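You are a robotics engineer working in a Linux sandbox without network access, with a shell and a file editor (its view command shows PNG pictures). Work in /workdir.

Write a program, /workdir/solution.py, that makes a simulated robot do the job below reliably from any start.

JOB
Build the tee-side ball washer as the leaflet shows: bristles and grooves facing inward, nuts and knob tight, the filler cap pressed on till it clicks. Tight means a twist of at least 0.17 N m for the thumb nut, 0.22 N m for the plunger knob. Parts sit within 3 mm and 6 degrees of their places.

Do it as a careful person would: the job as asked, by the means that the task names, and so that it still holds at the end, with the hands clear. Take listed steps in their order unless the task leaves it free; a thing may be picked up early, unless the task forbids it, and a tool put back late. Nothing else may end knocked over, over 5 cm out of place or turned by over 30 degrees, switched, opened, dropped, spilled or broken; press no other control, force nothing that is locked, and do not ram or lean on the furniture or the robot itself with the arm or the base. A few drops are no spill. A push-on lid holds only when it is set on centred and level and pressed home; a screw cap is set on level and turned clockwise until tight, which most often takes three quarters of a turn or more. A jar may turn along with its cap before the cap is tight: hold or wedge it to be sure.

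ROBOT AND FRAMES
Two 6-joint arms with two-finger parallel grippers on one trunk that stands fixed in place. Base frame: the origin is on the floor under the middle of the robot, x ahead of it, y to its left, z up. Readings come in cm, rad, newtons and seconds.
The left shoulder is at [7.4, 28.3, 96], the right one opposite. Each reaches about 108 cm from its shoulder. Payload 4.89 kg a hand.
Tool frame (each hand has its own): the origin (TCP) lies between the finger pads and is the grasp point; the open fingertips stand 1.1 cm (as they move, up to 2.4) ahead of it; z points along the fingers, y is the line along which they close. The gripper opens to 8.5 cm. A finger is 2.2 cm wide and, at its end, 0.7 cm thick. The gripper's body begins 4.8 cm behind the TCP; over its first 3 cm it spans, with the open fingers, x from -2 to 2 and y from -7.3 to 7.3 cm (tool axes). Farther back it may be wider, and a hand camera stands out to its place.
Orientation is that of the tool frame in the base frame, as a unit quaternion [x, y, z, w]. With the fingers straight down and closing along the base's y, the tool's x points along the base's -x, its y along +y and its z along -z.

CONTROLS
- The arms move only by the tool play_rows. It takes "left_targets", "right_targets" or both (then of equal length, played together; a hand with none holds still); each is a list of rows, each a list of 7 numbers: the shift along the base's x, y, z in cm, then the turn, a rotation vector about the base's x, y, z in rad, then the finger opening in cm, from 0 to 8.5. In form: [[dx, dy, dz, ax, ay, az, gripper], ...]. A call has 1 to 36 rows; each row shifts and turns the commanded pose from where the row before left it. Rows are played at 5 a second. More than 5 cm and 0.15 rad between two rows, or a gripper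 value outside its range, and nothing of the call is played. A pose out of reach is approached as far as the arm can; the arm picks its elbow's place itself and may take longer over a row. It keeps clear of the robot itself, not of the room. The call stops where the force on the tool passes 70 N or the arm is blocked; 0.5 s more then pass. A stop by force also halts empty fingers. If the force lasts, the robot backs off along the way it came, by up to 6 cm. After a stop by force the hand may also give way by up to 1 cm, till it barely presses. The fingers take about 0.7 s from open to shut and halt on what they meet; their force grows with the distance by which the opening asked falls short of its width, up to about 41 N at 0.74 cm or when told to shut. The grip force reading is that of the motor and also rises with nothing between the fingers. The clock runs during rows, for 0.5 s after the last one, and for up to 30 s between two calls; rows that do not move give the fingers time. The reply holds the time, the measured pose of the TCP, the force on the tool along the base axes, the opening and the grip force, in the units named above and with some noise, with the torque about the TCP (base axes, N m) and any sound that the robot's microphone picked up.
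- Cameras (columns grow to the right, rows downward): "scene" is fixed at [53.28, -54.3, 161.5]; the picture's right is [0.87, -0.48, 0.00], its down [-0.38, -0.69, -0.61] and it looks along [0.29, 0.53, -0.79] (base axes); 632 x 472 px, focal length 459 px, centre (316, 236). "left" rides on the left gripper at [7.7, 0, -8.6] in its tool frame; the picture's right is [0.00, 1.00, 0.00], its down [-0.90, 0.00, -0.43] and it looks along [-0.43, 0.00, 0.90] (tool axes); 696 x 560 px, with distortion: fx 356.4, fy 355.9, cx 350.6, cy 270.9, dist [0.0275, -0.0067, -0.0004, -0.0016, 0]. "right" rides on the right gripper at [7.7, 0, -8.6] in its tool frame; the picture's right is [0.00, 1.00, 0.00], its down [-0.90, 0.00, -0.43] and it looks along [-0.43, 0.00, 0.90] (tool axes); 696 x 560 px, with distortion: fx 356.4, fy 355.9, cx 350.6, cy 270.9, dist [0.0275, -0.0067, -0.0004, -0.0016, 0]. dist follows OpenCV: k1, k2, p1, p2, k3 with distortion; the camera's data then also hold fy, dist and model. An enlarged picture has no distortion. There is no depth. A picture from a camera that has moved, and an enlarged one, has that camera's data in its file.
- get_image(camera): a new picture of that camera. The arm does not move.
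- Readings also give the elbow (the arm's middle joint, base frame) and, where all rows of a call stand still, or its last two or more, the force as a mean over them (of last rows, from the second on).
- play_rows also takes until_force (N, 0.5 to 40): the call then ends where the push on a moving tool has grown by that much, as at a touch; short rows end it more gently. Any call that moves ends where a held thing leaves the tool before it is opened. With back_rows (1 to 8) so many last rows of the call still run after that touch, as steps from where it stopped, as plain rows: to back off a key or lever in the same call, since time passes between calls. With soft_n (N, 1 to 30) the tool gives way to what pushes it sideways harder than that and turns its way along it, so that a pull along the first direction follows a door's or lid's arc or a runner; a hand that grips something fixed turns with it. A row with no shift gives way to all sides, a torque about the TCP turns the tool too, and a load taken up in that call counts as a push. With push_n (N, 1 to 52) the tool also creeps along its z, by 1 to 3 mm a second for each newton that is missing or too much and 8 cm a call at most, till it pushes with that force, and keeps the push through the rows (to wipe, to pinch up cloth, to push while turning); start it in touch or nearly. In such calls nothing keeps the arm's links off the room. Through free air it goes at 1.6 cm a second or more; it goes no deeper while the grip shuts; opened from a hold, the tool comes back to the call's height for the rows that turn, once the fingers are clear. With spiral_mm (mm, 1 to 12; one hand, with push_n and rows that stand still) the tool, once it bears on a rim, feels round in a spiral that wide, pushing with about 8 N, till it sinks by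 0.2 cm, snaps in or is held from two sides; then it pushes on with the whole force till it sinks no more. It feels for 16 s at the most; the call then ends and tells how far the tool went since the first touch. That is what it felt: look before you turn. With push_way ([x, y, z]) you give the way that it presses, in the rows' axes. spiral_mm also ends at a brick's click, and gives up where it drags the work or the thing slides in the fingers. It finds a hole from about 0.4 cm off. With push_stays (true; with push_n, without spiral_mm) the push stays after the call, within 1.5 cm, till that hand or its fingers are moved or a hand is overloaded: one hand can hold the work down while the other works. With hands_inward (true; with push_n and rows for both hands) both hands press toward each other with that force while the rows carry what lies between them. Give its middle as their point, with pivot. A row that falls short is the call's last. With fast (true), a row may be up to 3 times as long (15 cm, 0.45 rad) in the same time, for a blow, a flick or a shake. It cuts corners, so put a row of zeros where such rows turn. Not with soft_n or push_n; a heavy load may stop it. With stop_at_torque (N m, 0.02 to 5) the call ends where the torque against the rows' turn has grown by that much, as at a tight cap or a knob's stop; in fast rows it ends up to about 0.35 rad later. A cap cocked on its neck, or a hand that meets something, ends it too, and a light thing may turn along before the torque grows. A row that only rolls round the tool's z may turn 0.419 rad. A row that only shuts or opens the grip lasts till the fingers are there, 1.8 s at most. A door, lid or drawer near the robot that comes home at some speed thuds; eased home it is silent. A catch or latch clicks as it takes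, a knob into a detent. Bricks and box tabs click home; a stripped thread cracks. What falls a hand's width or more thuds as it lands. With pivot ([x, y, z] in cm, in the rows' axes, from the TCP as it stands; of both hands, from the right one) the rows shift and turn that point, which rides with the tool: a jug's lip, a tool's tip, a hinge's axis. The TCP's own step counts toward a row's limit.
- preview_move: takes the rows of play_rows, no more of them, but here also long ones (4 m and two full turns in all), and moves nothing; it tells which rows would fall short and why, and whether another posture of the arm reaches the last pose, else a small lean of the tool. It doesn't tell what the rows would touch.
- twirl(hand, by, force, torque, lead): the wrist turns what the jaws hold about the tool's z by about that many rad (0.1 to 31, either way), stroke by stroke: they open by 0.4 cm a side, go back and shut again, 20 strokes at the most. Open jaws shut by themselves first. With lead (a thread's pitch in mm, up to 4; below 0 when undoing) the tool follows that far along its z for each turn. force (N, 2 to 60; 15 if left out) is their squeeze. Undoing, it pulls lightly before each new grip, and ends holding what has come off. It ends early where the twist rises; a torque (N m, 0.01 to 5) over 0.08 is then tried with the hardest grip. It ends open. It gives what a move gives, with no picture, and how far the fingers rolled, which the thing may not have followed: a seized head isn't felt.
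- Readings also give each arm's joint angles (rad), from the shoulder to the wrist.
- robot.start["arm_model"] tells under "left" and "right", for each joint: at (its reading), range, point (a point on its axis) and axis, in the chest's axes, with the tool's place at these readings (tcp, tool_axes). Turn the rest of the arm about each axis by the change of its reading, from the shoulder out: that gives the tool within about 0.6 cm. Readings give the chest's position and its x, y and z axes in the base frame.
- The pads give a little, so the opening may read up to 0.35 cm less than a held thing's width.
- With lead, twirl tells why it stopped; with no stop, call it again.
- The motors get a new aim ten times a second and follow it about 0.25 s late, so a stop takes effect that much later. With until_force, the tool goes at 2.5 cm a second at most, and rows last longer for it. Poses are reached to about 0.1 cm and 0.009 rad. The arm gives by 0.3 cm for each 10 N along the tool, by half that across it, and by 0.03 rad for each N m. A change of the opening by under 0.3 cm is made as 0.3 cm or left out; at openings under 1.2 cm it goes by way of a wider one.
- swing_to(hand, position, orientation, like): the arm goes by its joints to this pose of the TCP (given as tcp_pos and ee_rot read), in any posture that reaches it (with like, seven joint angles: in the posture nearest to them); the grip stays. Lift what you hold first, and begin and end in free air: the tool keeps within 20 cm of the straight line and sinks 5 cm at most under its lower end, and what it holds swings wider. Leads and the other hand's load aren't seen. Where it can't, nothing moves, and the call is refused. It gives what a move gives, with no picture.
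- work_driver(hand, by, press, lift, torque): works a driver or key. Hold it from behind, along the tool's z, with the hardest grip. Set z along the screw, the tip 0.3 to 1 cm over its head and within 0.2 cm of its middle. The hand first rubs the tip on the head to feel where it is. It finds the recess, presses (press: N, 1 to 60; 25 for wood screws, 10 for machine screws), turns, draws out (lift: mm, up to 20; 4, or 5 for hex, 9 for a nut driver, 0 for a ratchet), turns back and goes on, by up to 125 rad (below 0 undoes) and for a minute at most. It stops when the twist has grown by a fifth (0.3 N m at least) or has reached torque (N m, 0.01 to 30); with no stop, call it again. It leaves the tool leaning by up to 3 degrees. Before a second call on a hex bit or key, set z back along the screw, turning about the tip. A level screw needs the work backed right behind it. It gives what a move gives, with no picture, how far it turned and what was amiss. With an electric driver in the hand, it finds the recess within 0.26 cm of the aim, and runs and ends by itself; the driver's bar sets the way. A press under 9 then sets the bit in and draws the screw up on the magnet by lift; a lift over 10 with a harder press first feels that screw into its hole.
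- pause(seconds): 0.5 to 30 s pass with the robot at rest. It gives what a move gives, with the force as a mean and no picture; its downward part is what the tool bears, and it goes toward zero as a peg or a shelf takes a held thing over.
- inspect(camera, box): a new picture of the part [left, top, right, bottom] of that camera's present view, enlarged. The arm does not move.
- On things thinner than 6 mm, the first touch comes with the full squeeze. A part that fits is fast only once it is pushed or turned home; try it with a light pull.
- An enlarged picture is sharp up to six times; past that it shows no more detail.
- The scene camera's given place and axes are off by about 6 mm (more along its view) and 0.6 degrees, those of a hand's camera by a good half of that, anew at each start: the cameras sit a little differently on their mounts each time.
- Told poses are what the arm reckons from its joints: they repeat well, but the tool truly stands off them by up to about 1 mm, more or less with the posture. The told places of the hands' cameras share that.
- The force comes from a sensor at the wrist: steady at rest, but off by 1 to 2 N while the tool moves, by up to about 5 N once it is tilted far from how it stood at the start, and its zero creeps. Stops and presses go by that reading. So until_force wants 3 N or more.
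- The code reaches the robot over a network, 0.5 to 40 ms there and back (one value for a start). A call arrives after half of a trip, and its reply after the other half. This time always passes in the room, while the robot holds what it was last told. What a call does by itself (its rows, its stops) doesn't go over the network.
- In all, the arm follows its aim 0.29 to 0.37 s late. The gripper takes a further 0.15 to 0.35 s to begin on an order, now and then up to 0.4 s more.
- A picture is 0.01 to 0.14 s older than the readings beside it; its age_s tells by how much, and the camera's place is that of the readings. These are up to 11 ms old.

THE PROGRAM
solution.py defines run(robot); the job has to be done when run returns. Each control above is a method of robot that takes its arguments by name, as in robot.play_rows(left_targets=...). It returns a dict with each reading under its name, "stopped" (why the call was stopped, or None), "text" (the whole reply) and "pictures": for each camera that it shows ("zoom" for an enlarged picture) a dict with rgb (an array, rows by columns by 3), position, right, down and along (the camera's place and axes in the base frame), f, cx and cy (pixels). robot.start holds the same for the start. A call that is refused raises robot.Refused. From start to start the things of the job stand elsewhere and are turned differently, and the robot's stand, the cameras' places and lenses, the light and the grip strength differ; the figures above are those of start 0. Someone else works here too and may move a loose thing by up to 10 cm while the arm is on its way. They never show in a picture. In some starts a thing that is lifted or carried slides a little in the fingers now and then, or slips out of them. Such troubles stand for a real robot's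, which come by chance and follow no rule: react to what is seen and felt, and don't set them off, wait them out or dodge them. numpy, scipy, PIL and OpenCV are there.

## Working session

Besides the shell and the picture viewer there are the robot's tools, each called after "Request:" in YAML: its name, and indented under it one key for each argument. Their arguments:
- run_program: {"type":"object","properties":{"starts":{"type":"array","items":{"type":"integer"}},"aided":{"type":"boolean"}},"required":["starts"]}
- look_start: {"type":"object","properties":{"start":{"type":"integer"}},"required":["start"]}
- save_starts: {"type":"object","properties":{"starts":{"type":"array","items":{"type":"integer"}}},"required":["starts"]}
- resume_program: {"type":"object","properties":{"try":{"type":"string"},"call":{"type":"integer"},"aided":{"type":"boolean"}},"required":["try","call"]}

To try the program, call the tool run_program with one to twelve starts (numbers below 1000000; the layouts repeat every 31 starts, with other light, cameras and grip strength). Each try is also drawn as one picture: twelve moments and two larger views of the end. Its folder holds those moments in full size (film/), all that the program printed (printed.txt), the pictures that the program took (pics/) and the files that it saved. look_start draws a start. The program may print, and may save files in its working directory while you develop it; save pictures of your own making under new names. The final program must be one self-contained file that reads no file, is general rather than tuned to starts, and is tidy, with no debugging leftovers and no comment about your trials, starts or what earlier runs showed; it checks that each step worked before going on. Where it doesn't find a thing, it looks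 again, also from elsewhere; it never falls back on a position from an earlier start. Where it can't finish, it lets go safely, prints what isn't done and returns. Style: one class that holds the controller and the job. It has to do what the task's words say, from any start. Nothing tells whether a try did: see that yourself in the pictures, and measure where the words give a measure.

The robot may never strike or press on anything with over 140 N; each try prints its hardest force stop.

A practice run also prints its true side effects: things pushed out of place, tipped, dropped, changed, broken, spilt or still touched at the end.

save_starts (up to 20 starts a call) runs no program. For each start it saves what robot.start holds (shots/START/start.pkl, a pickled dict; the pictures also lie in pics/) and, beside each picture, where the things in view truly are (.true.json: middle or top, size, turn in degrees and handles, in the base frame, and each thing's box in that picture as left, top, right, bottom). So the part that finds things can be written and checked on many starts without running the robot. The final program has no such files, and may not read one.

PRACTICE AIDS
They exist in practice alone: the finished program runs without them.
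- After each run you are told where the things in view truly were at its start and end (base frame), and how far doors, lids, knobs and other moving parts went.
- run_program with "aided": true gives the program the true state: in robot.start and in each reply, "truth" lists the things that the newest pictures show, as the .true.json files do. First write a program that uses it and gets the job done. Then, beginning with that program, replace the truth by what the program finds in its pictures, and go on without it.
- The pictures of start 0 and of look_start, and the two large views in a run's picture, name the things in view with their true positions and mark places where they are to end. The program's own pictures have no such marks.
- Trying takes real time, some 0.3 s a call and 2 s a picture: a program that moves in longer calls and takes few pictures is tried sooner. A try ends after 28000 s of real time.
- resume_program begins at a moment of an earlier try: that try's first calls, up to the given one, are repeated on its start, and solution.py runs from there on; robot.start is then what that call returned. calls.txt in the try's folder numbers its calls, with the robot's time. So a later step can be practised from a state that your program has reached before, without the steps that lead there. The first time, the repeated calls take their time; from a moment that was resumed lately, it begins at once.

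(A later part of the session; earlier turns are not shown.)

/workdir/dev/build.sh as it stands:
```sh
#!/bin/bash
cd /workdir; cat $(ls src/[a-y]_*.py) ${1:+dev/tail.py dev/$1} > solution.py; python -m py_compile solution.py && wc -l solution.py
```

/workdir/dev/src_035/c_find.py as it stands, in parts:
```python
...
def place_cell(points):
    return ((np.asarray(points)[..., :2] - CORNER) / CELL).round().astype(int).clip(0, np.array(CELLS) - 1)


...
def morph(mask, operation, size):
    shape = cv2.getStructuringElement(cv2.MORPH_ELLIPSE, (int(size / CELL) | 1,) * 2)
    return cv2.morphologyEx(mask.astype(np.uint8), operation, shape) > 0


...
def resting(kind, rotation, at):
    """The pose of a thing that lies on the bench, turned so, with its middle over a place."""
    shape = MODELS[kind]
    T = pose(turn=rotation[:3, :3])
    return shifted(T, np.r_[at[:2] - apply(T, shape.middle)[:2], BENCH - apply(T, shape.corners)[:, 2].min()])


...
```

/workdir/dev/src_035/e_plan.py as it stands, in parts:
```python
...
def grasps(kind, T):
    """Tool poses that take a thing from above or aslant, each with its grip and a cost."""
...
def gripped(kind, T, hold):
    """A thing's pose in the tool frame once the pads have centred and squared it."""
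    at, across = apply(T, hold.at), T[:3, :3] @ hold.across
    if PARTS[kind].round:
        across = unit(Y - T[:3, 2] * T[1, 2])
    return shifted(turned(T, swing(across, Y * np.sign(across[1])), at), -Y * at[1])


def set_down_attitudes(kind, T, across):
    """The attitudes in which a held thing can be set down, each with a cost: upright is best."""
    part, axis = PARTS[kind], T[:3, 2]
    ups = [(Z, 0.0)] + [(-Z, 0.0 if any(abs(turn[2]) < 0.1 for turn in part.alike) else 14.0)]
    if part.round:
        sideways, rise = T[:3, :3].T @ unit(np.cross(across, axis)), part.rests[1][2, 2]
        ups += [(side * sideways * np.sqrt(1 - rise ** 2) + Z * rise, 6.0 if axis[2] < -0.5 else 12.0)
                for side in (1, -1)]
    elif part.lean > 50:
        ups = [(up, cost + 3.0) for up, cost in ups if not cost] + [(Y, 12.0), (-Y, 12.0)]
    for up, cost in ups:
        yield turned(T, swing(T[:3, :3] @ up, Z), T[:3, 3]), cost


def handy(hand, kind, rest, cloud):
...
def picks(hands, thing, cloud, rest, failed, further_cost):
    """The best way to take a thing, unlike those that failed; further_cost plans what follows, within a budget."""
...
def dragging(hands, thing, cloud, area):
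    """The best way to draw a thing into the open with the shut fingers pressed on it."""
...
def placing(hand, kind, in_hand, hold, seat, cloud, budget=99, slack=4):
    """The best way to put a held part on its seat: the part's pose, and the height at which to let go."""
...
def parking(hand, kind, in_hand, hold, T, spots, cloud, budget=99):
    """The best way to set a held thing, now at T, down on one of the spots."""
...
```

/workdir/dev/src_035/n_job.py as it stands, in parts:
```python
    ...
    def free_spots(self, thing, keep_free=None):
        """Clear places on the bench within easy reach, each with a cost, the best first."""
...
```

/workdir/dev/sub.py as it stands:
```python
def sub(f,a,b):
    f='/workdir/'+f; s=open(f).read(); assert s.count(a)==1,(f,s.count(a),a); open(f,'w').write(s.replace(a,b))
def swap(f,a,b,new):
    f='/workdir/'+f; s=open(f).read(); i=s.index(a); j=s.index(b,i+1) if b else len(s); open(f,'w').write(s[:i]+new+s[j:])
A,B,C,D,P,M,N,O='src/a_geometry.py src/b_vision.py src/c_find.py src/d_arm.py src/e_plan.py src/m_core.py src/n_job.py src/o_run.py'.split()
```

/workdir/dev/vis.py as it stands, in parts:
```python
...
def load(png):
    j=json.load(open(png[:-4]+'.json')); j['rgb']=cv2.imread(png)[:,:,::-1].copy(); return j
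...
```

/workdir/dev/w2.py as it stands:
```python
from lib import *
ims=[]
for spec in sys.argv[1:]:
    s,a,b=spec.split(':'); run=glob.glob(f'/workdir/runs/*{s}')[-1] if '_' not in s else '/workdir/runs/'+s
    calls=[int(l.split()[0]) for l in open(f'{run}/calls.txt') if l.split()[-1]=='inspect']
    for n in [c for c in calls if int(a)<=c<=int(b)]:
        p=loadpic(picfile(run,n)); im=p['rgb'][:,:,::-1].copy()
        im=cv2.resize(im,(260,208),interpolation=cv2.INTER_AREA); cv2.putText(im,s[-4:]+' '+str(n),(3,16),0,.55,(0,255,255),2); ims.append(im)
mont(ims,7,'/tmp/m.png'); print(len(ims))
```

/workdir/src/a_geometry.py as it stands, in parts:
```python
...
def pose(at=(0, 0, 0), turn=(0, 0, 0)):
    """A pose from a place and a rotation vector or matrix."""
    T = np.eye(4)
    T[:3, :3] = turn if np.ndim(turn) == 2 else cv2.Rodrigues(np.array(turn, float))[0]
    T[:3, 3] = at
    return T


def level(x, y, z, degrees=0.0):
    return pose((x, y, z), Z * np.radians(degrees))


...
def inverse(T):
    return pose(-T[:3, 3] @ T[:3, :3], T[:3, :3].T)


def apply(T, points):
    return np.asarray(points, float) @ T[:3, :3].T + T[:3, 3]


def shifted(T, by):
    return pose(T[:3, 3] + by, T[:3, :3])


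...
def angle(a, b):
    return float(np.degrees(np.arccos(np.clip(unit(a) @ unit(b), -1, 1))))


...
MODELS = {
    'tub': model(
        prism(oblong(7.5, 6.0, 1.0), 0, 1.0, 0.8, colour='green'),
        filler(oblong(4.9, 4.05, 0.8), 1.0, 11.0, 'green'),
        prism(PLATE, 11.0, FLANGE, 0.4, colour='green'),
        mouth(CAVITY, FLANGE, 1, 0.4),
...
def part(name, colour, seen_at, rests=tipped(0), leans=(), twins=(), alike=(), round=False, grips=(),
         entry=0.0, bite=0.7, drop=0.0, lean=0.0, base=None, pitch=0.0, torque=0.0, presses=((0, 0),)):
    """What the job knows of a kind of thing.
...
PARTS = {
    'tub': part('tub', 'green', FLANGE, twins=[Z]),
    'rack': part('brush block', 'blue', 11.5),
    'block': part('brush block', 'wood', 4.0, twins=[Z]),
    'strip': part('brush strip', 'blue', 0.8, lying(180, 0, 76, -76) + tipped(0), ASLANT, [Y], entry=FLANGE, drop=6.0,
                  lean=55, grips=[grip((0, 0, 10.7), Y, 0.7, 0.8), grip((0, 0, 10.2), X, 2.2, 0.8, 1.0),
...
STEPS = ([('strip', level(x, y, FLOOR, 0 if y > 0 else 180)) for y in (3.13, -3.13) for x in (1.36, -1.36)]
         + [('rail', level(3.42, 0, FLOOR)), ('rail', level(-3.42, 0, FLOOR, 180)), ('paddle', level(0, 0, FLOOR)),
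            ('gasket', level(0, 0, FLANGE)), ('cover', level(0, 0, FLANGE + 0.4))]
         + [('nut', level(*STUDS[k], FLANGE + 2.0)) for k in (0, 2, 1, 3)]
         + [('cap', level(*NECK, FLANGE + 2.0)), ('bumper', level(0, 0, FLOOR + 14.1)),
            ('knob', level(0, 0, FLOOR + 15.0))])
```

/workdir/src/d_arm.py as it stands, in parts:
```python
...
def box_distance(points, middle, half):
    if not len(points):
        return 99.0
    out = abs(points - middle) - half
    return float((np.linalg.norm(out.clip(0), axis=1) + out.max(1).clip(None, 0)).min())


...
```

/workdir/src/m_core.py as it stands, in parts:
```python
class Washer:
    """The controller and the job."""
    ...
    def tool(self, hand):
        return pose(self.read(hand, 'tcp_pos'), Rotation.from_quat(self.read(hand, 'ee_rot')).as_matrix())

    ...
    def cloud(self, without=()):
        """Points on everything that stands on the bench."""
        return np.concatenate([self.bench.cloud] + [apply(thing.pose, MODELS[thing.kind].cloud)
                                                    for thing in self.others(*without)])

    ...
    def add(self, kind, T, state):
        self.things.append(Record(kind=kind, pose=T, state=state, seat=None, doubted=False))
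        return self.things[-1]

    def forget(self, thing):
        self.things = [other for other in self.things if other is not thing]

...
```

View /tmp/m.png

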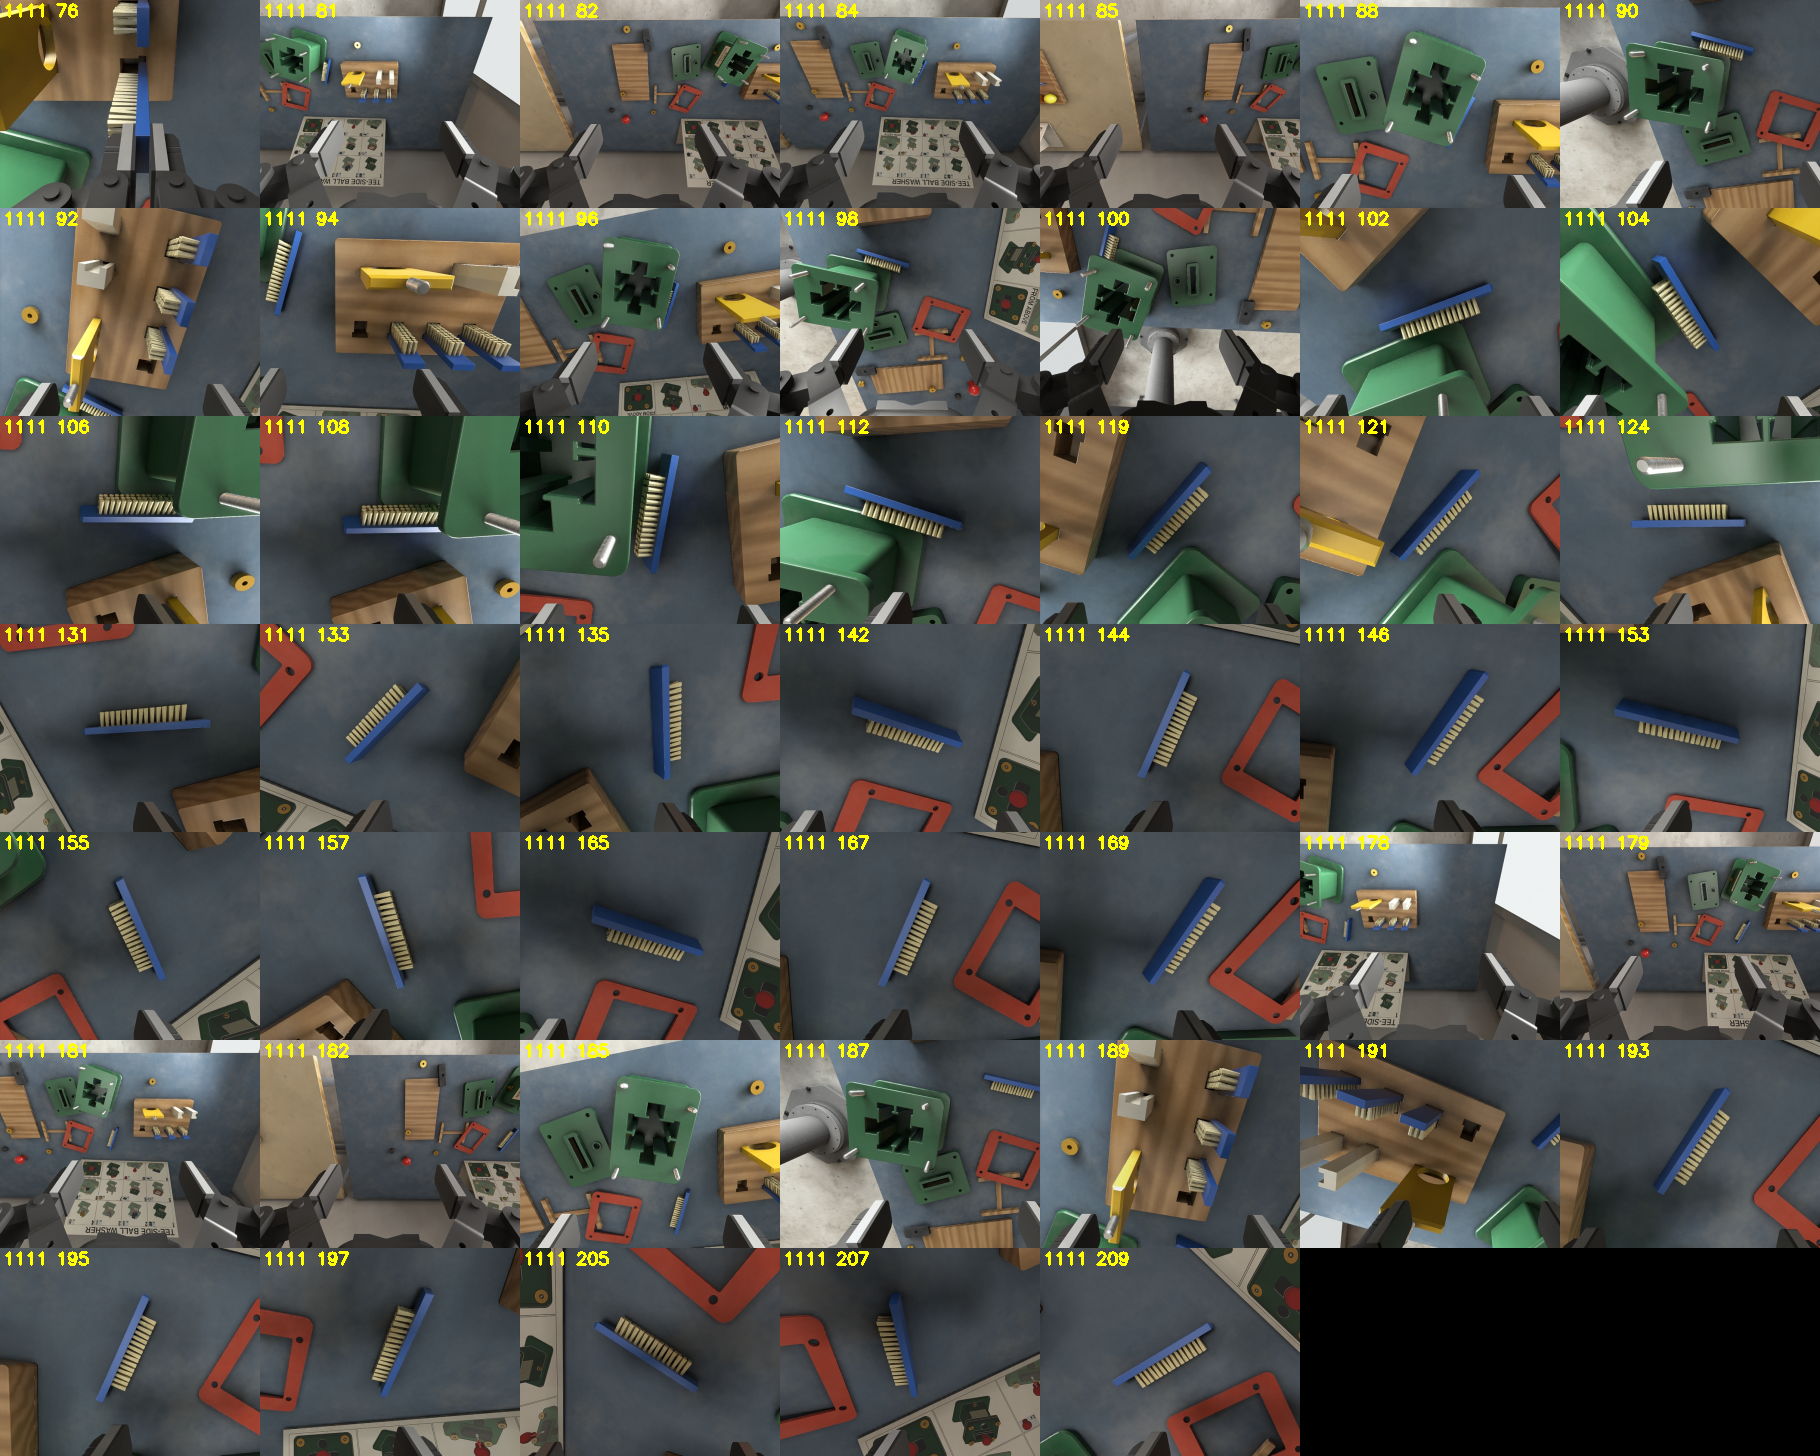

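```bash
cd /workdir/dev; sed -n '/^def part(/,$p' ../src/a_geometry.py | head -120; grep -n "PARTS = " -A60 ../src/a_geometry.py | head -5; python w2.py 043_start1111:210:275 043_start1111:622:668 043_start1108:205:250
```

```text
def part(name, colour, seen_at, rests=tipped(0), leans=(), twins=(), alike=(), round=False, grips=(),
         entry=0.0, bite=0.7, drop=0.0, lean=0.0, base=None, pitch=0.0, torque=0.0, presses=((0, 0),)):
    """What the job knows of a kind of thing.

    seen_at: the height of its top as it lies; rests: the attitudes in which it can lie; leans: further tips
    when it leans on something; twins: half turns that keep its outline but not its details; alike: half
    turns that change nothing; entry: the height in the tub at which it meets its slot or stud; bite: how far
    below that it is surely on; drop: how far above its seat it may be let go; lean: by how many degrees the
    tool may lean as it puts the part in; base: the part that carries its seat; pitch and torque: of its
    thread; presses: where a fingertip may press it home.
    """
    return Record(name=name, colour=colour, seen_at=seen_at, rests=rests, leans=leans, round=round, grips=grips,
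                  twins=[0 * Z, *(np.pi * axis for axis in twins)], alike=[np.pi * axis for axis in alike],
                  entry=entry, bite=bite, drop=drop, lean=lean, base=base, pitch=pitch, torque=torque,
                  presses=presses)


ASLANT = tipped(-30, -15, 15, 30)
PARTS = {
    'tub': part('tub', 'green', FLANGE, twins=[Z]),
    'rack': part('brush block', 'blue', 11.5),
    'block': part('brush block', 'wood', 4.0, twins=[Z]),
    'strip': part('brush strip', 'blue', 0.8, lying(180, 0, 76, -76) + tipped(0), ASLANT, [Y], entry=FLANGE, drop=6.0,
                  lean=55, grips=[grip((0, 0, 10.7), Y, 0.7, 0.8), grip((0, 0, 10.2), X, 2.2, 0.8, 1.0),
                                  grip((0, 0, 6.5), X, 2.2, 0.8, 3.0), grip((0, 0, 2.0), X, 2.2, 0.8, 6.0),
                                  grip((0, -0.75, 6.5), Y, 2.2, 0.8, 6.0)]),
    'rail': part('guide rail', 'white', 1.4, lying(0, 90) + tipped(0), ASLANT, [Z], [X], entry=FLANGE, drop=6.0,
                 lean=55, grips=[grip((0, 0, z), across, width, 0.8, cost)
                                 for z, cost in ((9.2, 0), (2.4, 0), (10.8, 2.5), (0.8, 2.5), (5.8, 4))
                                 for across, width in ((X, 1.6), (Y, 2.2))]),
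    'paddle': part('paddle', 'gold', 0.8, lying(0, 90) + tipped(0), ASLANT, [Y], [Z], entry=FLOOR + 11.6, drop=4.0,
                   lean=55, grips=[grip((0, 0, z), across, width, 1.0, cost + (width > 1))
                                   for z, cost in ((11.5, 0), (12.9, 1.5), (8.2, 4), (1.3, 6))
                                   for across, width in ((Y, 1.0), (X, 6.0))]),
    'gasket': part('gasket', 'red', 0.8, leans=tipped(-8, 8, axes=(X, Y)), twins=[Z], alike=[Y], entry=STUD_TOP,
                   drop=2.0, lean=45, presses=((0, 4.5), (0, -4.5), (5.6, 0), (-5.6, 0)),
                   grips=[grip((aside, side * 4.565, 0.2), Y, 1.79, 0.2, abs(aside) / 2)
                          for side in (1, -1) for aside in (0, -2.2, 2.2)]
                   + [grip((side * 5.64, aside, 0.2), X, 2.36, 0.2, 0.5 + abs(aside) / 2)
                      for side in (1, -1) for aside in (0, -1.8, 1.8)]),
    'cover': part('cover', 'green', 1.6, leans=tipped(-10, 10, axes=(X, Y)), twins=[Z], entry=STUD_TOP + 0.2,
                  lean=25, presses=((0, 3.7), (-2.9, -3.7), (2.9, -3.7), (5.6, 0), (-5.6, 0)),
                  grips=[grip((0, 0, 2.5), Y, 2.6, 0.65), grip((0, 0, 2.5), X, 7.58, 0.65, 1.5)]),
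    'nut': part('thumb nut', 'gold', 1.2, tipped(0, 90), tipped(15, 30, 60), [X], round=True, entry=STUD_TOP,
                bite=0.42, lean=8, pitch=0.1, torque=0.26, grips=[grip((0, 0, 0.64), Y, 2.28, 0.38)]),
    'cap': part('filler cap', 'black', 1.3, tipped(0, 90), tipped(15, 30, 60), [X], round=True, entry=14.5,
                bite=0.3, lean=8, base='cover', grips=[grip((0, 0, 0.75), Y, 2.4, 0.45)]),
    'bumper': part('bumper', 'black', 1.1, tipped(0, 90), tipped(-36, -18, 18, 36) + tipped(-14, 14, axes=(Y,)),
                   alike=[X, Y, Z], entry=FLOOR + 16.3, lean=12, base='paddle', presses=((2.0, 0), (-2.0, 0)),
                   grips=[grip((x, 0, 0.45), Y, 2.8, 0.33, abs(x)) for x in (0, -1.2, 1.2, -2.4, 2.4)]
                   + [grip((0, 0, 0.45), X, 7.6, 0.33, 2.0)]),
    'knob': part('knob', 'red', 2.8, tipped(0, 74, 180), tipped(-25, 25), round=True, entry=FLOOR + 16.3,
                 bite=0.35, lean=8, base='paddle', pitch=0.125, torque=0.3, grips=[grip((0, 0, 2.7), Y, 3.88, 1.1)]),
}
STEPS = ([('strip', level(x, y, FLOOR, 0 if y > 0 else 180)) for y in (3.13, -3.13) for x in (1.36, -1.36)]
         + [('rail', level(3.42, 0, FLOOR)), ('rail', level(-3.42, 0, FLOOR, 180)), ('paddle', level(0, 0, FLOOR)),
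            ('gasket', level(0, 0, FLANGE)), ('cover', level(0, 0, FLANGE + 0.4))]
         + [('nut', level(*STUDS[k], FLANGE + 2.0)) for k in (0, 2, 1, 3)]
         + [('cap', level(*NECK, FLANGE + 2.0)), ('bumper', level(0, 0, FLOOR + 14.1)),
            ('knob', level(0, 0, FLOOR + 15.0))])
288:PARTS = {
289-    'tub': part('tub', 'green', FLANGE, twins=[Z]),
290-    'rack': part('brush block', 'blue', 11.5),
291-    'block': part('brush block', 'wood', 4.0, twins=[Z]),
292-    'strip': part('brush strip', 'blue', 0.8, lying(180, 0, 76, -76) + tipped(0), ASLANT, [Y], entry=FLANGE, drop=6.0,
43
```

View /tmp/m.png

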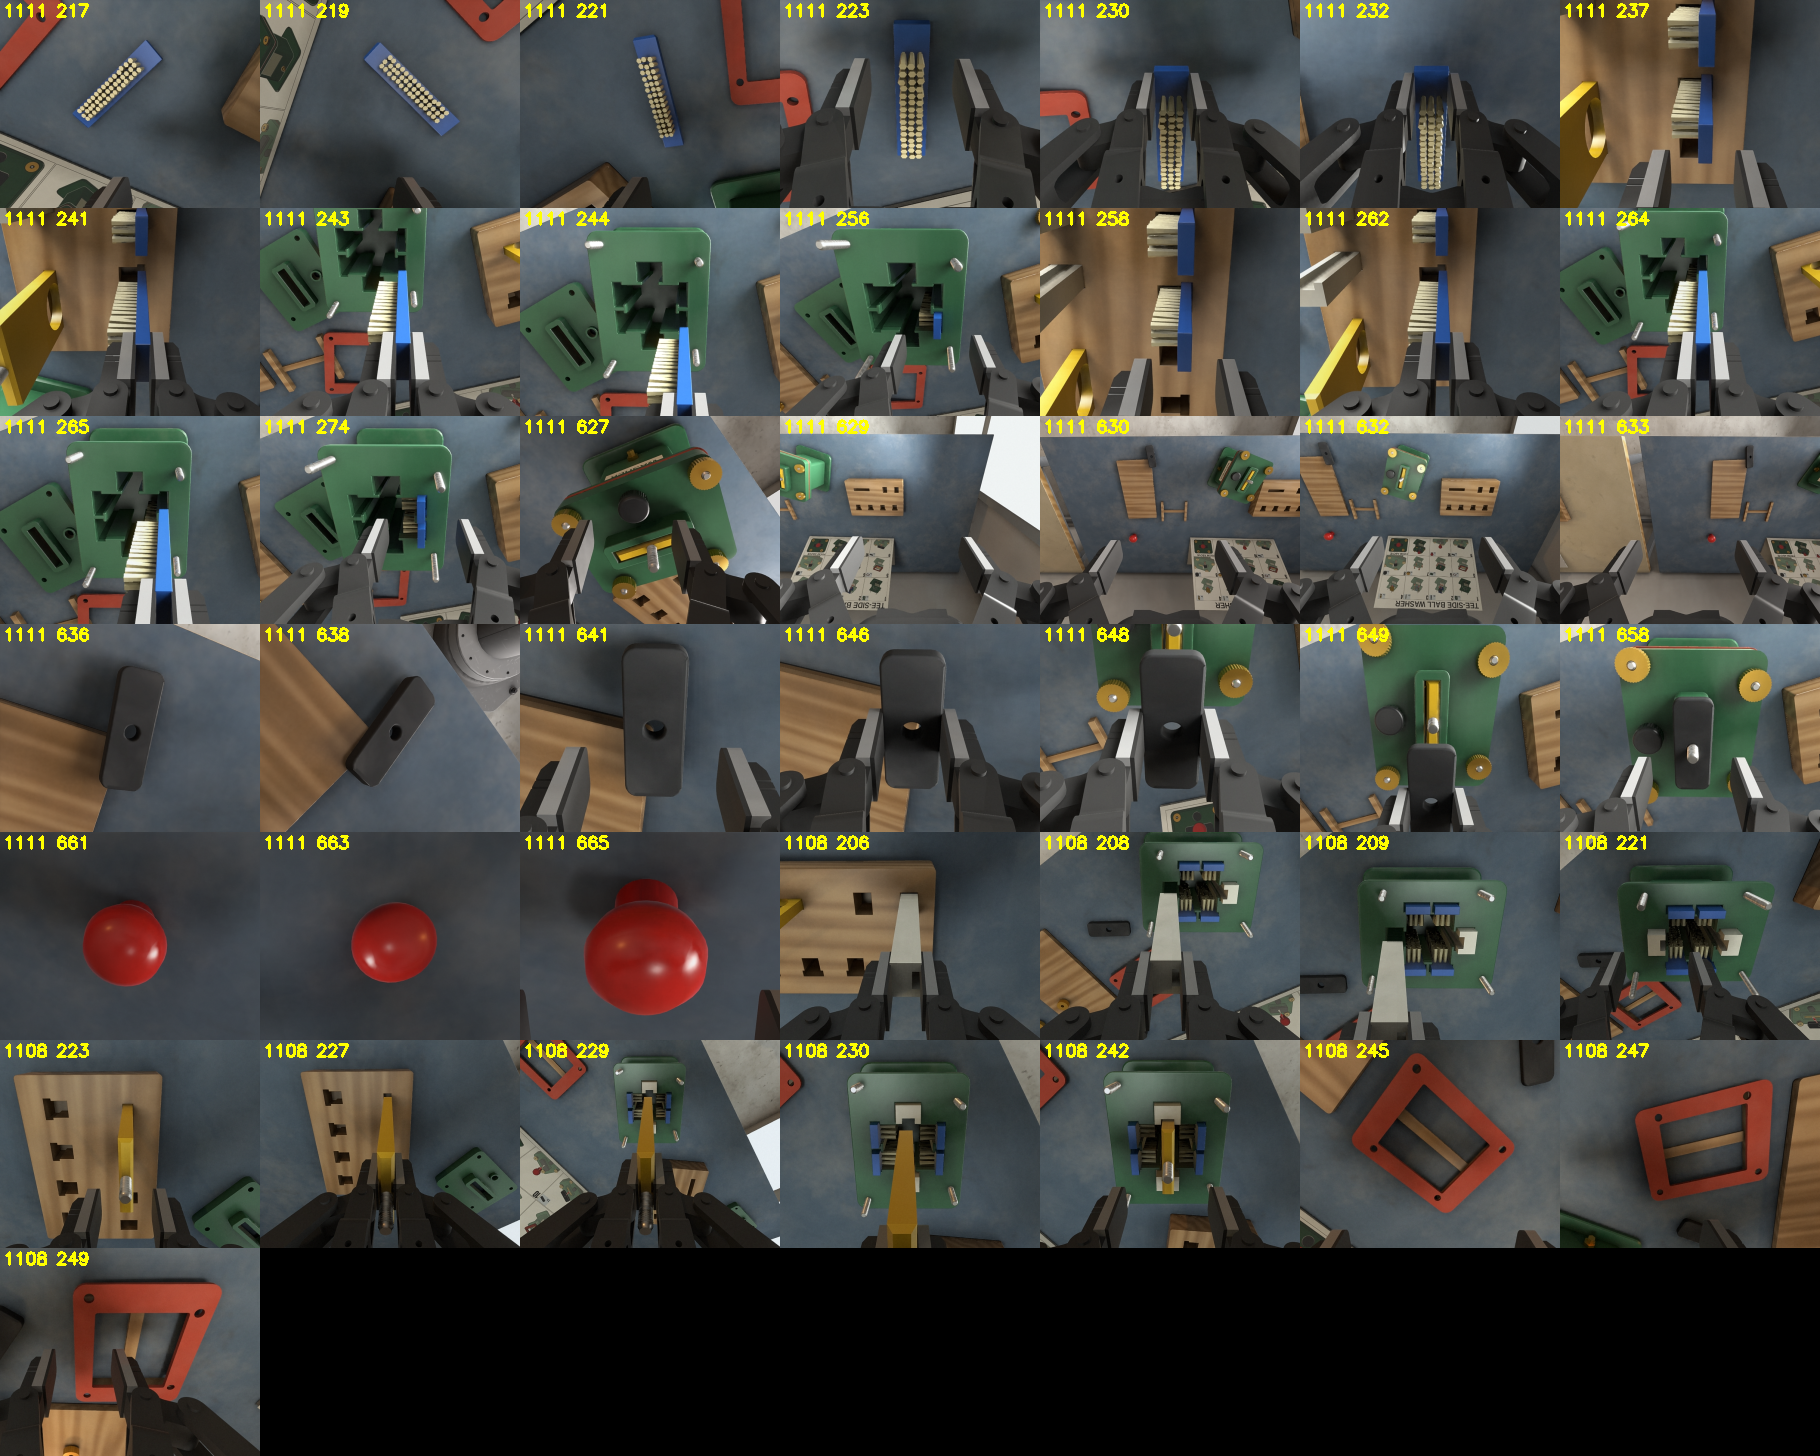

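```bash
cd /workdir/dev; grep -n "def lying" -A8 ../src/a_geometry.py; grep -n "def resting" -A32 ../src/*.py | cut -d- -f3- | head -50; grep -n "'strip':" -B1 -A3 ../src/a_geometry.py | head -12; grep -n "def strip" -A12 ../src/a_geometry.py; cat > w15.py <<'EOF'
from lib import *
def world(run_):
    run_='/workdir/runs/'+run_
    n=[l.split()[0][1:] for l in open(run_+'/log.txt') if 'SAVED near' in l][0]
    w=Washer.__new__(Washer); w.__dict__.update(pickle.load(open(f'{run_}/state_{n}.pkl','rb'))[0]); return w
def plan(w,thing,seat):
    kind=thing.kind; rest=w.cloud([thing]); how='fit'
    p=picks(w.hands,thing,w.cloud(),rest,[],lambda hand,in_hand,grasp,budget: None if PARTS[kind].round and grasp.aside else placing(hand,kind,in_hand,grasp.hold,w.tub.pose@seat,rest,budget))
    if not p:
        spots=w.free_spots(thing); how='park'
        p=picks(w.hands,thing,w.cloud(),rest,[],lambda hand,in_hand,grasp,budget: parking(hand,kind,in_hand,grasp.hold,thing.pose,spots,rest,budget))
    return how,p
if __name__=='__main__':
    w=world('033_start1040')
    print([(t.kind,t.pose[:2,3].round()) for t in w.things if t.state!='racked'])
    for k in (2,0):
      for yaw in (0,90,180,270):
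        thing=w.add('strip',resting('strip',level(0,0,0,yaw)@PARTS['strip'].rests[k],np.array([88.,12])),'loose')
        t=time.process_time(); how,p=plan(w,thing,STEPS[0][1])
        G=list(grasps('strip',thing.pose))
        print(k,yaw,thing.pose[:3,2].round(1),[sum(g.hold is h for g in G) for h in PARTS['strip'].grips],how,p and f'{p.hand.name} {angle(p.tool[:3,2],-Z):.0f} {p.hold.at} {p.cost:.1f}',f'{time.process_time()-t:.0f}s',flush=True); w.forget(thing)
EOF
OMP_NUM_THREADS=1 timeout 550 python w15.py
```

```text
261:def lying(*rolls):
262-    return [pose(turn=X * np.pi / 2) @ level(0, 0, 0, roll) for roll in rolls]
263-
264-
265-def grip(at, across, width, depth, cost=0.0):
266-    """The pads close along across on the point at, their tips up to depth beyond it."""
267-    return Record(at=np.array(at, float), across=across, width=width, depth=depth, cost=cost)
268-
269-
../src/c_find.py:147:def resting(kind, rotation, at):
    """The pose of a thing that lies on the bench, turned so, with its middle over a place."""
    shape = MODELS[kind]
    T = pose(turn=rotation[:3, :3])
    return shifted(T, np.r_[at[:2] - apply(T, shape.middle)[:2], BENCH - apply(T, shape.corners)[:, 2].min()])


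def sightings(views, kind, area, others=()):
    """Likely poses of a kind of thing in the wide views, each with a score, the best first."""
    part, shape = PARTS[kind], MODELS[kind]
    plan = plan_map(views, part.colour, BENCH + part.seen_at, others)
    size = int((shape.radius + 1.5) / CELL)
    best, poses, which = np.full(CELLS, -1, np.float32), [], np.zeros(CELLS, int)
    for degrees in [0] if part.round else range(0, 360 if kind == 'rack' else 180, 6):
        poses.append(resting(kind, level(0, 0, 0, degrees) @ part.rests[0], np.zeros(2)))
        tops = [s for s in coloured(kind) if apply(poses[-1], s.corners)[:, 2].max() > BENCH + part.seen_at - 1.5]
        mask = paint(np.zeros((2 * size + 1,) * 2, np.uint8), lambda p: p[:, 1::-1] / CELL + size, tops, poses[-1])
        score = cv2.filter2D(plan, -1, contrast_template(mask, 4))
        which[score > best], best = len(poses) - 1, np.maximum(best, score)
    best[~area] = -1
    found = []
    while len(found) < 8 and best.max() > 0.15:
        cell = np.unravel_index(best.argmax(), CELLS)
        found.append((float(best[cell]), shifted(poses[which[cell]], (*cell_place(cell), 0))))
        cv2.circle(best, (int(cell[1]), int(cell[0])), int(min(4, 1.6 * np.median(shape.half)) / CELL), -1, -1)
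    return found


def silhouette_search(views, kind, near, slack, rotations, heights, others):
    """For each rotation, the pose near a place at which the thing's outline best fits its colour."""
    shape, solids = MODELS[kind], coloured(kind)
    cell = max(shape.radius / 28, 0.07)
    rim = max(2, int(0.45 / cell))
208-    'block': model(prism(oblong(11.0, 7.5, 0.5), 0, 4.0, 0.6, colour='wood')),
209:    'strip': model(
210-        loft([ring(oblong(1.1 - c, 0.35 - c), z) for c, z in ((0.2, 0), (0, 0.2), (0, 11.6))], 0.1, colour='blue'),
211-        filler(oblong(0.75, 0.75, at=(0, -1.1)), 1.8, 9.8)),
212-    'rail': model(
--
291-    'block': part('brush block', 'wood', 4.0, twins=[Z]),
292:    'strip': part('brush strip', 'blue', 0.8, lying(180, 0, 76, -76) + tipped(0), ASLANT, [Y], entry=FLANGE, drop=6.0,
293-                  lean=55, grips=[grip((0, 0, 10.7), Y, 0.7, 0.8), grip((0, 0, 10.2), X, 2.2, 0.8, 1.0),
294-                                  grip((0, 0, 6.5), X, 2.2, 0.8, 3.0), grip((0, 0, 2.0), X, 2.2, 0.8, 6.0),
295-                                  grip((0, -0.75, 6.5), Y, 2.2, 0.8, 6.0)]),
[('tub', array([70.,  4.])), ('block', array([75., 37.])), ('cover', array([90., 58.])), ('gasket', array([ 85., -15.])), ('knob', array([ 87., -29.])), ('bumper', array([ 76., -44.])), ('cap', array([ 98., -22.])), ('nut', array([ 72., -18.])), ('nut', array([ 62., -20.])), ('nut', array([ 87., -41.])), ('nut', array([ 71., -26.]))]
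2 0 [ 0. -1.  0.] [116, 0, 0, 0, 32] park right 57 [ 0.   0.  10.7] 15.4 2s
2 90 [ 1. -0.  0.] [116, 0, 0, 0, 32] park None 5s
2 180 [0. 1. 0.] [116, 0, 0, 0, 32] park None 7s
2 270 [-1.  0.  0.] [116, 0, 0, 0, 32] park None 7s
0 0 [ 0. -1.  0.] [0, 32, 32, 32, 0] fit right 56 [ 0.   0.  10.2] 11.2 2s
0 90 [ 1. -0.  0.] [0, 32, 32, 32, 0] park left 16 [ 0.   0.  10.2] 19.4 7s
0 180 [0. 1. 0.] [0, 32, 32, 32, 0] fit left 40 [ 0.   0.  10.2] 12.5 2s
0 270 [-1.  0.  0.] [0, 32, 32, 32, 0] park left 24 [0. 0. 2.] 17.5 9s
```

```bash
cd /workdir/dev; python - <<'EOF'
from sub import *
sub(P,'''        ups = [(up, cost + 3.0) for up, cost in ups if not cost] + [(Y, 12.0), (-Y, 12.0)]
''','''        edge = part.rests[-2][2, :3]
        ups = [(up, cost + 3.0) for up, cost in ups if not cost]
        ups += [(Y, 12.0), (-Y, 12.0), (edge, 13.0), (edge * (-1, 1, 1), 13.0)]
''')
EOF
cat > w16.py <<'EOF'
from w15 import *
runs=[d.split('/')[-1] for d in sorted(glob.glob('/workdir/runs/03[23]_*'))]
kinds=['strip','rail','strip','paddle','nut','knob','cap','bumper','cover','gasket']
def case(seed):
    rng=np.random.default_rng(seed); name=runs[rng.integers(len(runs))]; w=world(name); kind=kinds[seed%10]
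    step=rng.choice([k for k,s in enumerate(STEPS) if s[0]==kind])
    for k,(kd,seat) in enumerate(STEPS[:step+1]):
        t=next((t for t in w.things if t.kind==kd and t.state!='fitted'),None)
        if t is not None: w.forget(t)
        if k<step: w.add(kd,w.tub.pose@seat,'fitted').seat=seat
    cloud=w.cloud(); area=morph(w.bench.top,cv2.MORPH_ERODE,6.0); shape=MODELS[kind]
    while True:
        at=w.tub.pose[:2,3]+rng.normal(size=2)*(11,18); rests=PARTS[kind].rests
        r=rng.integers(len(rests)-(PARTS[kind].lean>50))
        T=resting(kind,level(0,0,0,rng.uniform(0,360))@rests[r],at)
        if area[tuple(place_cell(np.r_[at,0]))] and box_distance(apply(inverse(T),cloud),shape.middle,shape.half)>0.2 and min(np.linalg.norm(at-s.pose[:2,3]) for s in (w.tub,w.block))>8: break
    return w,w.add(kind,T,'loose'),STEPS[step][1],f'{seed} {name[-4:]} {kind} r{r} {at.round(0)}'
def solve(w,thing,seat):
    out=[]; kind=thing.kind
    for _ in range(6):
        how,p=plan(w,thing,seat)
        if p and how=='fit': return out+['FIT']
        if p:
            in_hand=gripped(kind,inverse(p.tool)@thing.pose,p.hold)
            way=parking(p.hand,kind,in_hand,p.hold,shifted(p.tool,Z*2.5)@in_hand,w.free_spots(thing),w.cloud([thing]))
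            if way is None: return out+['NOPLACE']
            thing.pose=way.rest; out.append(f'park{angle(way.rest[:3,2],Z):.0f}')
        else:
            d=dragging(w.hands,thing,w.cloud([thing]),morph(w.bench.top,cv2.MORPH_ERODE,14.0))
            if d is None: return out+['STUCK']
            thing.pose=shifted(thing.pose,d.way); out.append('drag')
    return out+['LOOP']
if __name__=='__main__':
    for seed in eval(sys.argv[1]):
        w,thing,seat,txt=case(seed); t=time.process_time(); print(txt,*solve(w,thing,seat),f'{time.process_time()-t:.0f}s',flush=True)
EOF
export OMP_NUM_THREADS=1 OPENBLAS_NUM_THREADS=1; python w16.py 'range(0,70)' > /tmp/mc0.txt 2>&1 & python w16.py 'range(70,140)' > /tmp/mc1.txt 2>&1; wait
```

```text
Still running in the background as job /tmp/bash_jobs.1000/c1ef32024996 (pid 3784).
```

```bash
sleep 420; cat /tmp/mc0.txt /tmp/mc1.txt | wc -l; cat /tmp/mc0.txt /tmp/mc1.txt | grep -v "\] FIT" | sort -k3,3 -s
```

```text
123
7 1055 bumper r1 [ 65. -13.] park0 FIT 8s
17 1038 bumper r1 [64. 32.] park180 FIT 8s
27 1011 bumper r1 [81.  1.] drag drag drag drag drag drag LOOP 32s
37 1024 bumper r1 [ 65. -18.] park180 FIT 13s
57 1020 bumper r1 [69. 26.] park0 FIT 14s
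77 1020 bumper r1 [72. 64.] park180 FIT 2s
87 1035 bumper r1 [61. -5.] park180 FIT 12s
97 1024 bumper r1 [83. -2.] park0 FIT 6s
117 1024 bumper r1 [67. -4.] park180 FIT 15s
127 1033 bumper r1 [66. -7.] park0 FIT 13s
6 1031 cap r1 [ 76. -15.] park0 FIT 32s
16 1033 cap r1 [75. 25.] park90 park0 FIT 37s
26 1041 cap r1 [84. -2.] park90 park0 FIT 37s
36 1030 cap r1 [82. 10.] park90 park0 FIT 39s
46 1033 cap r1 [69. 15.] drag park0 FIT 43s
56 1029 cap r1 [79. 34.] drag park0 FIT 28s
76 1034 cap r1 [92. 22.] park0 FIT 12s
86 1055 cap r1 [68. 17.] park0 FIT 29s
106 1034 cap r1 [76. 13.] drag park90 park0 FIT 58s
15 1055 knob r1 [93. 18.] park0 FIT 13s
35 1023 knob r1 [79. 25.] park0 FIT 20s
45 1055 knob r2 [64. -8.] park180 park74 park0 FIT 347s
55 1062 knob r2 [79. 30.] park180 park74 park0 FIT 147s
75 1036 knob r2 [93. -1.] park180 park74 park0 FIT 245s
85 1038 knob r2 [64. 33.] park180 park74 park0 FIT 223s
95 1031 knob r1 [69. 34.] park0 FIT 13s
105 1027 knob r2 [67. 27.] park180 park74 park0 FIT 287s
115 1036 knob r1 [ 73. -14.] park0 FIT 37s
125 1031 knob r1 [ 63. -14.] park0 FIT 27s
4 1038 nut r1 [67. 37.] park0 FIT 16s
14 1024 nut r1 [83.  6.] park90 park0 FIT 50s
24 1030 nut r1 [67. 18.] park0 FIT 22s
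44 1037 nut r1 [63.  1.] park0 FIT 31s
54 1028 nut r1 [70. 26.] park0 FIT 18s
74 1025 nut r1 [78. 15.] park0 FIT 30s
104 1037 nut r0 [ 77. -15.] park0 FIT 47s
23 1011 paddle r0 [70. 18.] park90 park0 FIT 12s
53 1039 paddle r0 [80. 11.] park90 FIT 17s
73 1040 paddle r1 [86. 16.] park90 FIT 38s
113 1027 paddle r0 [62. 24.] park0 FIT 15s
123 1011 paddle r0 [68. 18.] park90 FIT 16s
1 1032 rail r1 [71. -4.] park0 FIT 40s
11 1024 rail r0 [75. 20.] park180 FIT 69s
41 1036 rail r1 [85.  4.] drag park0 FIT 47s
51 1030 rail r0 [69. 23.] park0 FIT 74s
71 1055 rail r0 [ 71. -12.] park180 FIT 66s
81 1020 rail r0 [76. 28.] park0 FIT 27s
121 1027 rail r1 [76. 25.] park0 FIT 36s
0 1041 strip r0 [68. 17.] drag FIT 10s
2 1041 strip r0 [82.  0.] park0 FIT 8s
10 1039 strip r2 [ 66. -13.] park0 FIT 10s
12 1035 strip r0 [80. 19.] park0 FIT 7s
20 1043 strip r1 [63. 18.] park90 park0 FIT 43s
22 1039 strip r2 [97. 17.] park90 FIT 3s
30 1023 strip r0 [72. 23.] park0 FIT 4s
32 1043 strip r1 [83. 11.] park0 FIT 34s
50 1039 strip r0 [68. 13.] park90 FIT 7s
60 1025 strip r3 [87. 23.] park0 FIT 6s
70 1036 strip r0 [62. 18.] park0 FIT 4s
80 1043 strip r1 [77. 16.] park90 FIT 49s
82 1038 strip r3 [80. 27.] park0 FIT 6s
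90 1036 strip r0 [74. 13.] park0 FIT 3s
92 1031 strip r3 [ 63. -12.] park90 FIT 12s
100 1039 strip r0 [85. 14.] park90 FIT 5s
102 1031 strip r0 [ 83. -13.] park90 FIT 6s
110 1035 strip r2 [78.  3.] drag park90 park0 FIT 28s
120 1028 strip r0 [ 76. -12.] park90 FIT 9s
122 1041 strip r3 [83. 13.] park90 FIT 12s
```

```bash
cd /workdir/dev; while pgrep -f w16.py >/dev/null; do sleep 5; done; python - <<'EOF'
from sub import *
swap(P,'''    elif part.lean > 50:
        edge''','''    for up, cost in ups:
        yield''','''    elif part.lean > 50:
        edge = part.rests[-2][2, :3]
        ups = [(up, cost + 3.0) for up, cost in ups if not cost] + [(edge, 13.0), (edge * (-1, 1, 1), 13.0)]
    if len(part.rests) > 1 and not part.round:
        ups += [(Y, 12.0), (-Y, 12.0)]
''')
EOF
cat /tmp/mc0.txt /tmp/mc1.txt | wc -l; cat /tmp/mc0.txt /tmp/mc1.txt | grep -v "FIT"; export OMP_NUM_THREADS=1 OPENBLAS_NUM_THREADS=1; python w16.py '[27]'
```

```text
140
27 1011 bumper r1 [81.  1.] drag drag drag drag drag drag LOOP 32s
67 1039 bumper r1 [89. 16.] drag drag drag drag drag drag LOOP 31s
27 1011 bumper r1 [81.  1.] drag drag park90 park0 FIT 32s
```

```bash
cd /workdir/dev; export OMP_NUM_THREADS=1 OPENBLAS_NUM_THREADS=1; python w16.py '[s for s in range(140,260) if s%10!=5]' > /tmp/mc2.txt 2>&1 & python w16.py '[s for s in range(260,380) if s%10!=5]' > /tmp/mc3.txt 2>&1; wait
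```

```text
Still running in the background as job /tmp/bash_jobs.1000/12712c0633cc (pid 4289).
```

```bash
sleep 570; cat /tmp/mc2.txt /tmp/mc3.txt | wc -l
```

```text
128
```

```bash
sleep 570; cat /tmp/mc2.txt /tmp/mc3.txt | wc -l; cat /tmp/mc2.txt /tmp/mc3.txt | grep -v "\] FIT" | grep -v "\] park[0-9]* FIT" | sort -k3,3 -s
```

```text
195
177 1037 bumper r1 [80. -8.] drag park90 park0 FIT 22s
207 1023 bumper r1 [84. 20.] park90 park0 FIT 16s
237 1039 bumper r1 [ 89. -15.] park90 park0 FIT 12s
307 1062 bumper r1 [79.  2.] park90 park0 FIT 19s
337 1028 bumper r1 [98. 12.] drag park90 park0 FIT 10s
146 1043 cap r1 [75. -3.] park90 park0 FIT 56s
186 1011 cap r1 [ 80. -11.] park90 park0 FIT 45s
236 1033 cap r1 [86. 11.] park90 park0 FIT 40s
204 1038 nut r1 [71. 48.] park90 park0 FIT 21s
214 1011 nut r1 [79. 12.] park90 park0 FIT 35s
234 1031 nut r1 [79.  5.] park90 park0 FIT 36s
264 1023 nut r1 [82. 29.] park90 park0 FIT 30s
294 1023 nut r1 [81.  9.] park90 park0 FIT 41s
314 1032 nut r1 [ 62. -10.] park90 park0 FIT 44s
341 1055 rail r0 [71. 37.] drag FIT 54s
150 1033 strip r1 [78. 14.] park90 park0 FIT 45s
160 1020 strip r3 [87. 23.] drag drag park90 park0 FIT 23s
170 1040 strip r3 [72. 22.] drag park0 FIT 10s
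180 1026 strip r2 [80.  9.] drag park90 park0 FIT 17s
210 1027 strip r3 [75. -2.] drag park90 park0 FIT 19s
212 1011 strip r2 [65. 21.] drag drag park0 FIT 17s
220 1039 strip r1 [91. 17.] park90 park0 FIT 37s
262 1038 strip r3 [74. 37.] drag FIT 8s
272 1023 strip r3 [89.  7.] park90 park0 FIT 12s
300 1020 strip r0 [98. 20.] drag drag park90 FIT 5s
```

```bash
cd /workdir; for i in $(seq 100); do [ $(cat /tmp/mc2.txt /tmp/mc3.txt | wc -l) -ge 216 ] && break; sleep 5; done; cat /tmp/mc2.txt /tmp/mc3.txt | wc -l; cat /tmp/mc2.txt /tmp/mc3.txt | grep -v FIT; dev/build.sh; awk 'length>120' solution.py; cp solution.py dev/solution_044.py; grep -n "open(\|truth\|pickle\|print(" solution.py
```

```text
216
2104 solution.py
1179:def footprint(T, to, margin):
1729:                swept = footprint(self.tub.pose, place, 1.5)
1732:                swept = footprint(self.tub.pose, place, 3.5)
1792:                    self.bring_near(thing, footprint(self.tub.pose, stand.place, 6.0))
2075:                print(f'Trouble: {error}')
2088:            print('The ball washer is built.')
2090:            print(f'Giving up: {error}. Not done: ' + ', '.join(PARTS[kind].name for kind, _ in STEPS[done:]) + '.')
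2100:                print(f'Trouble: {error}')
```

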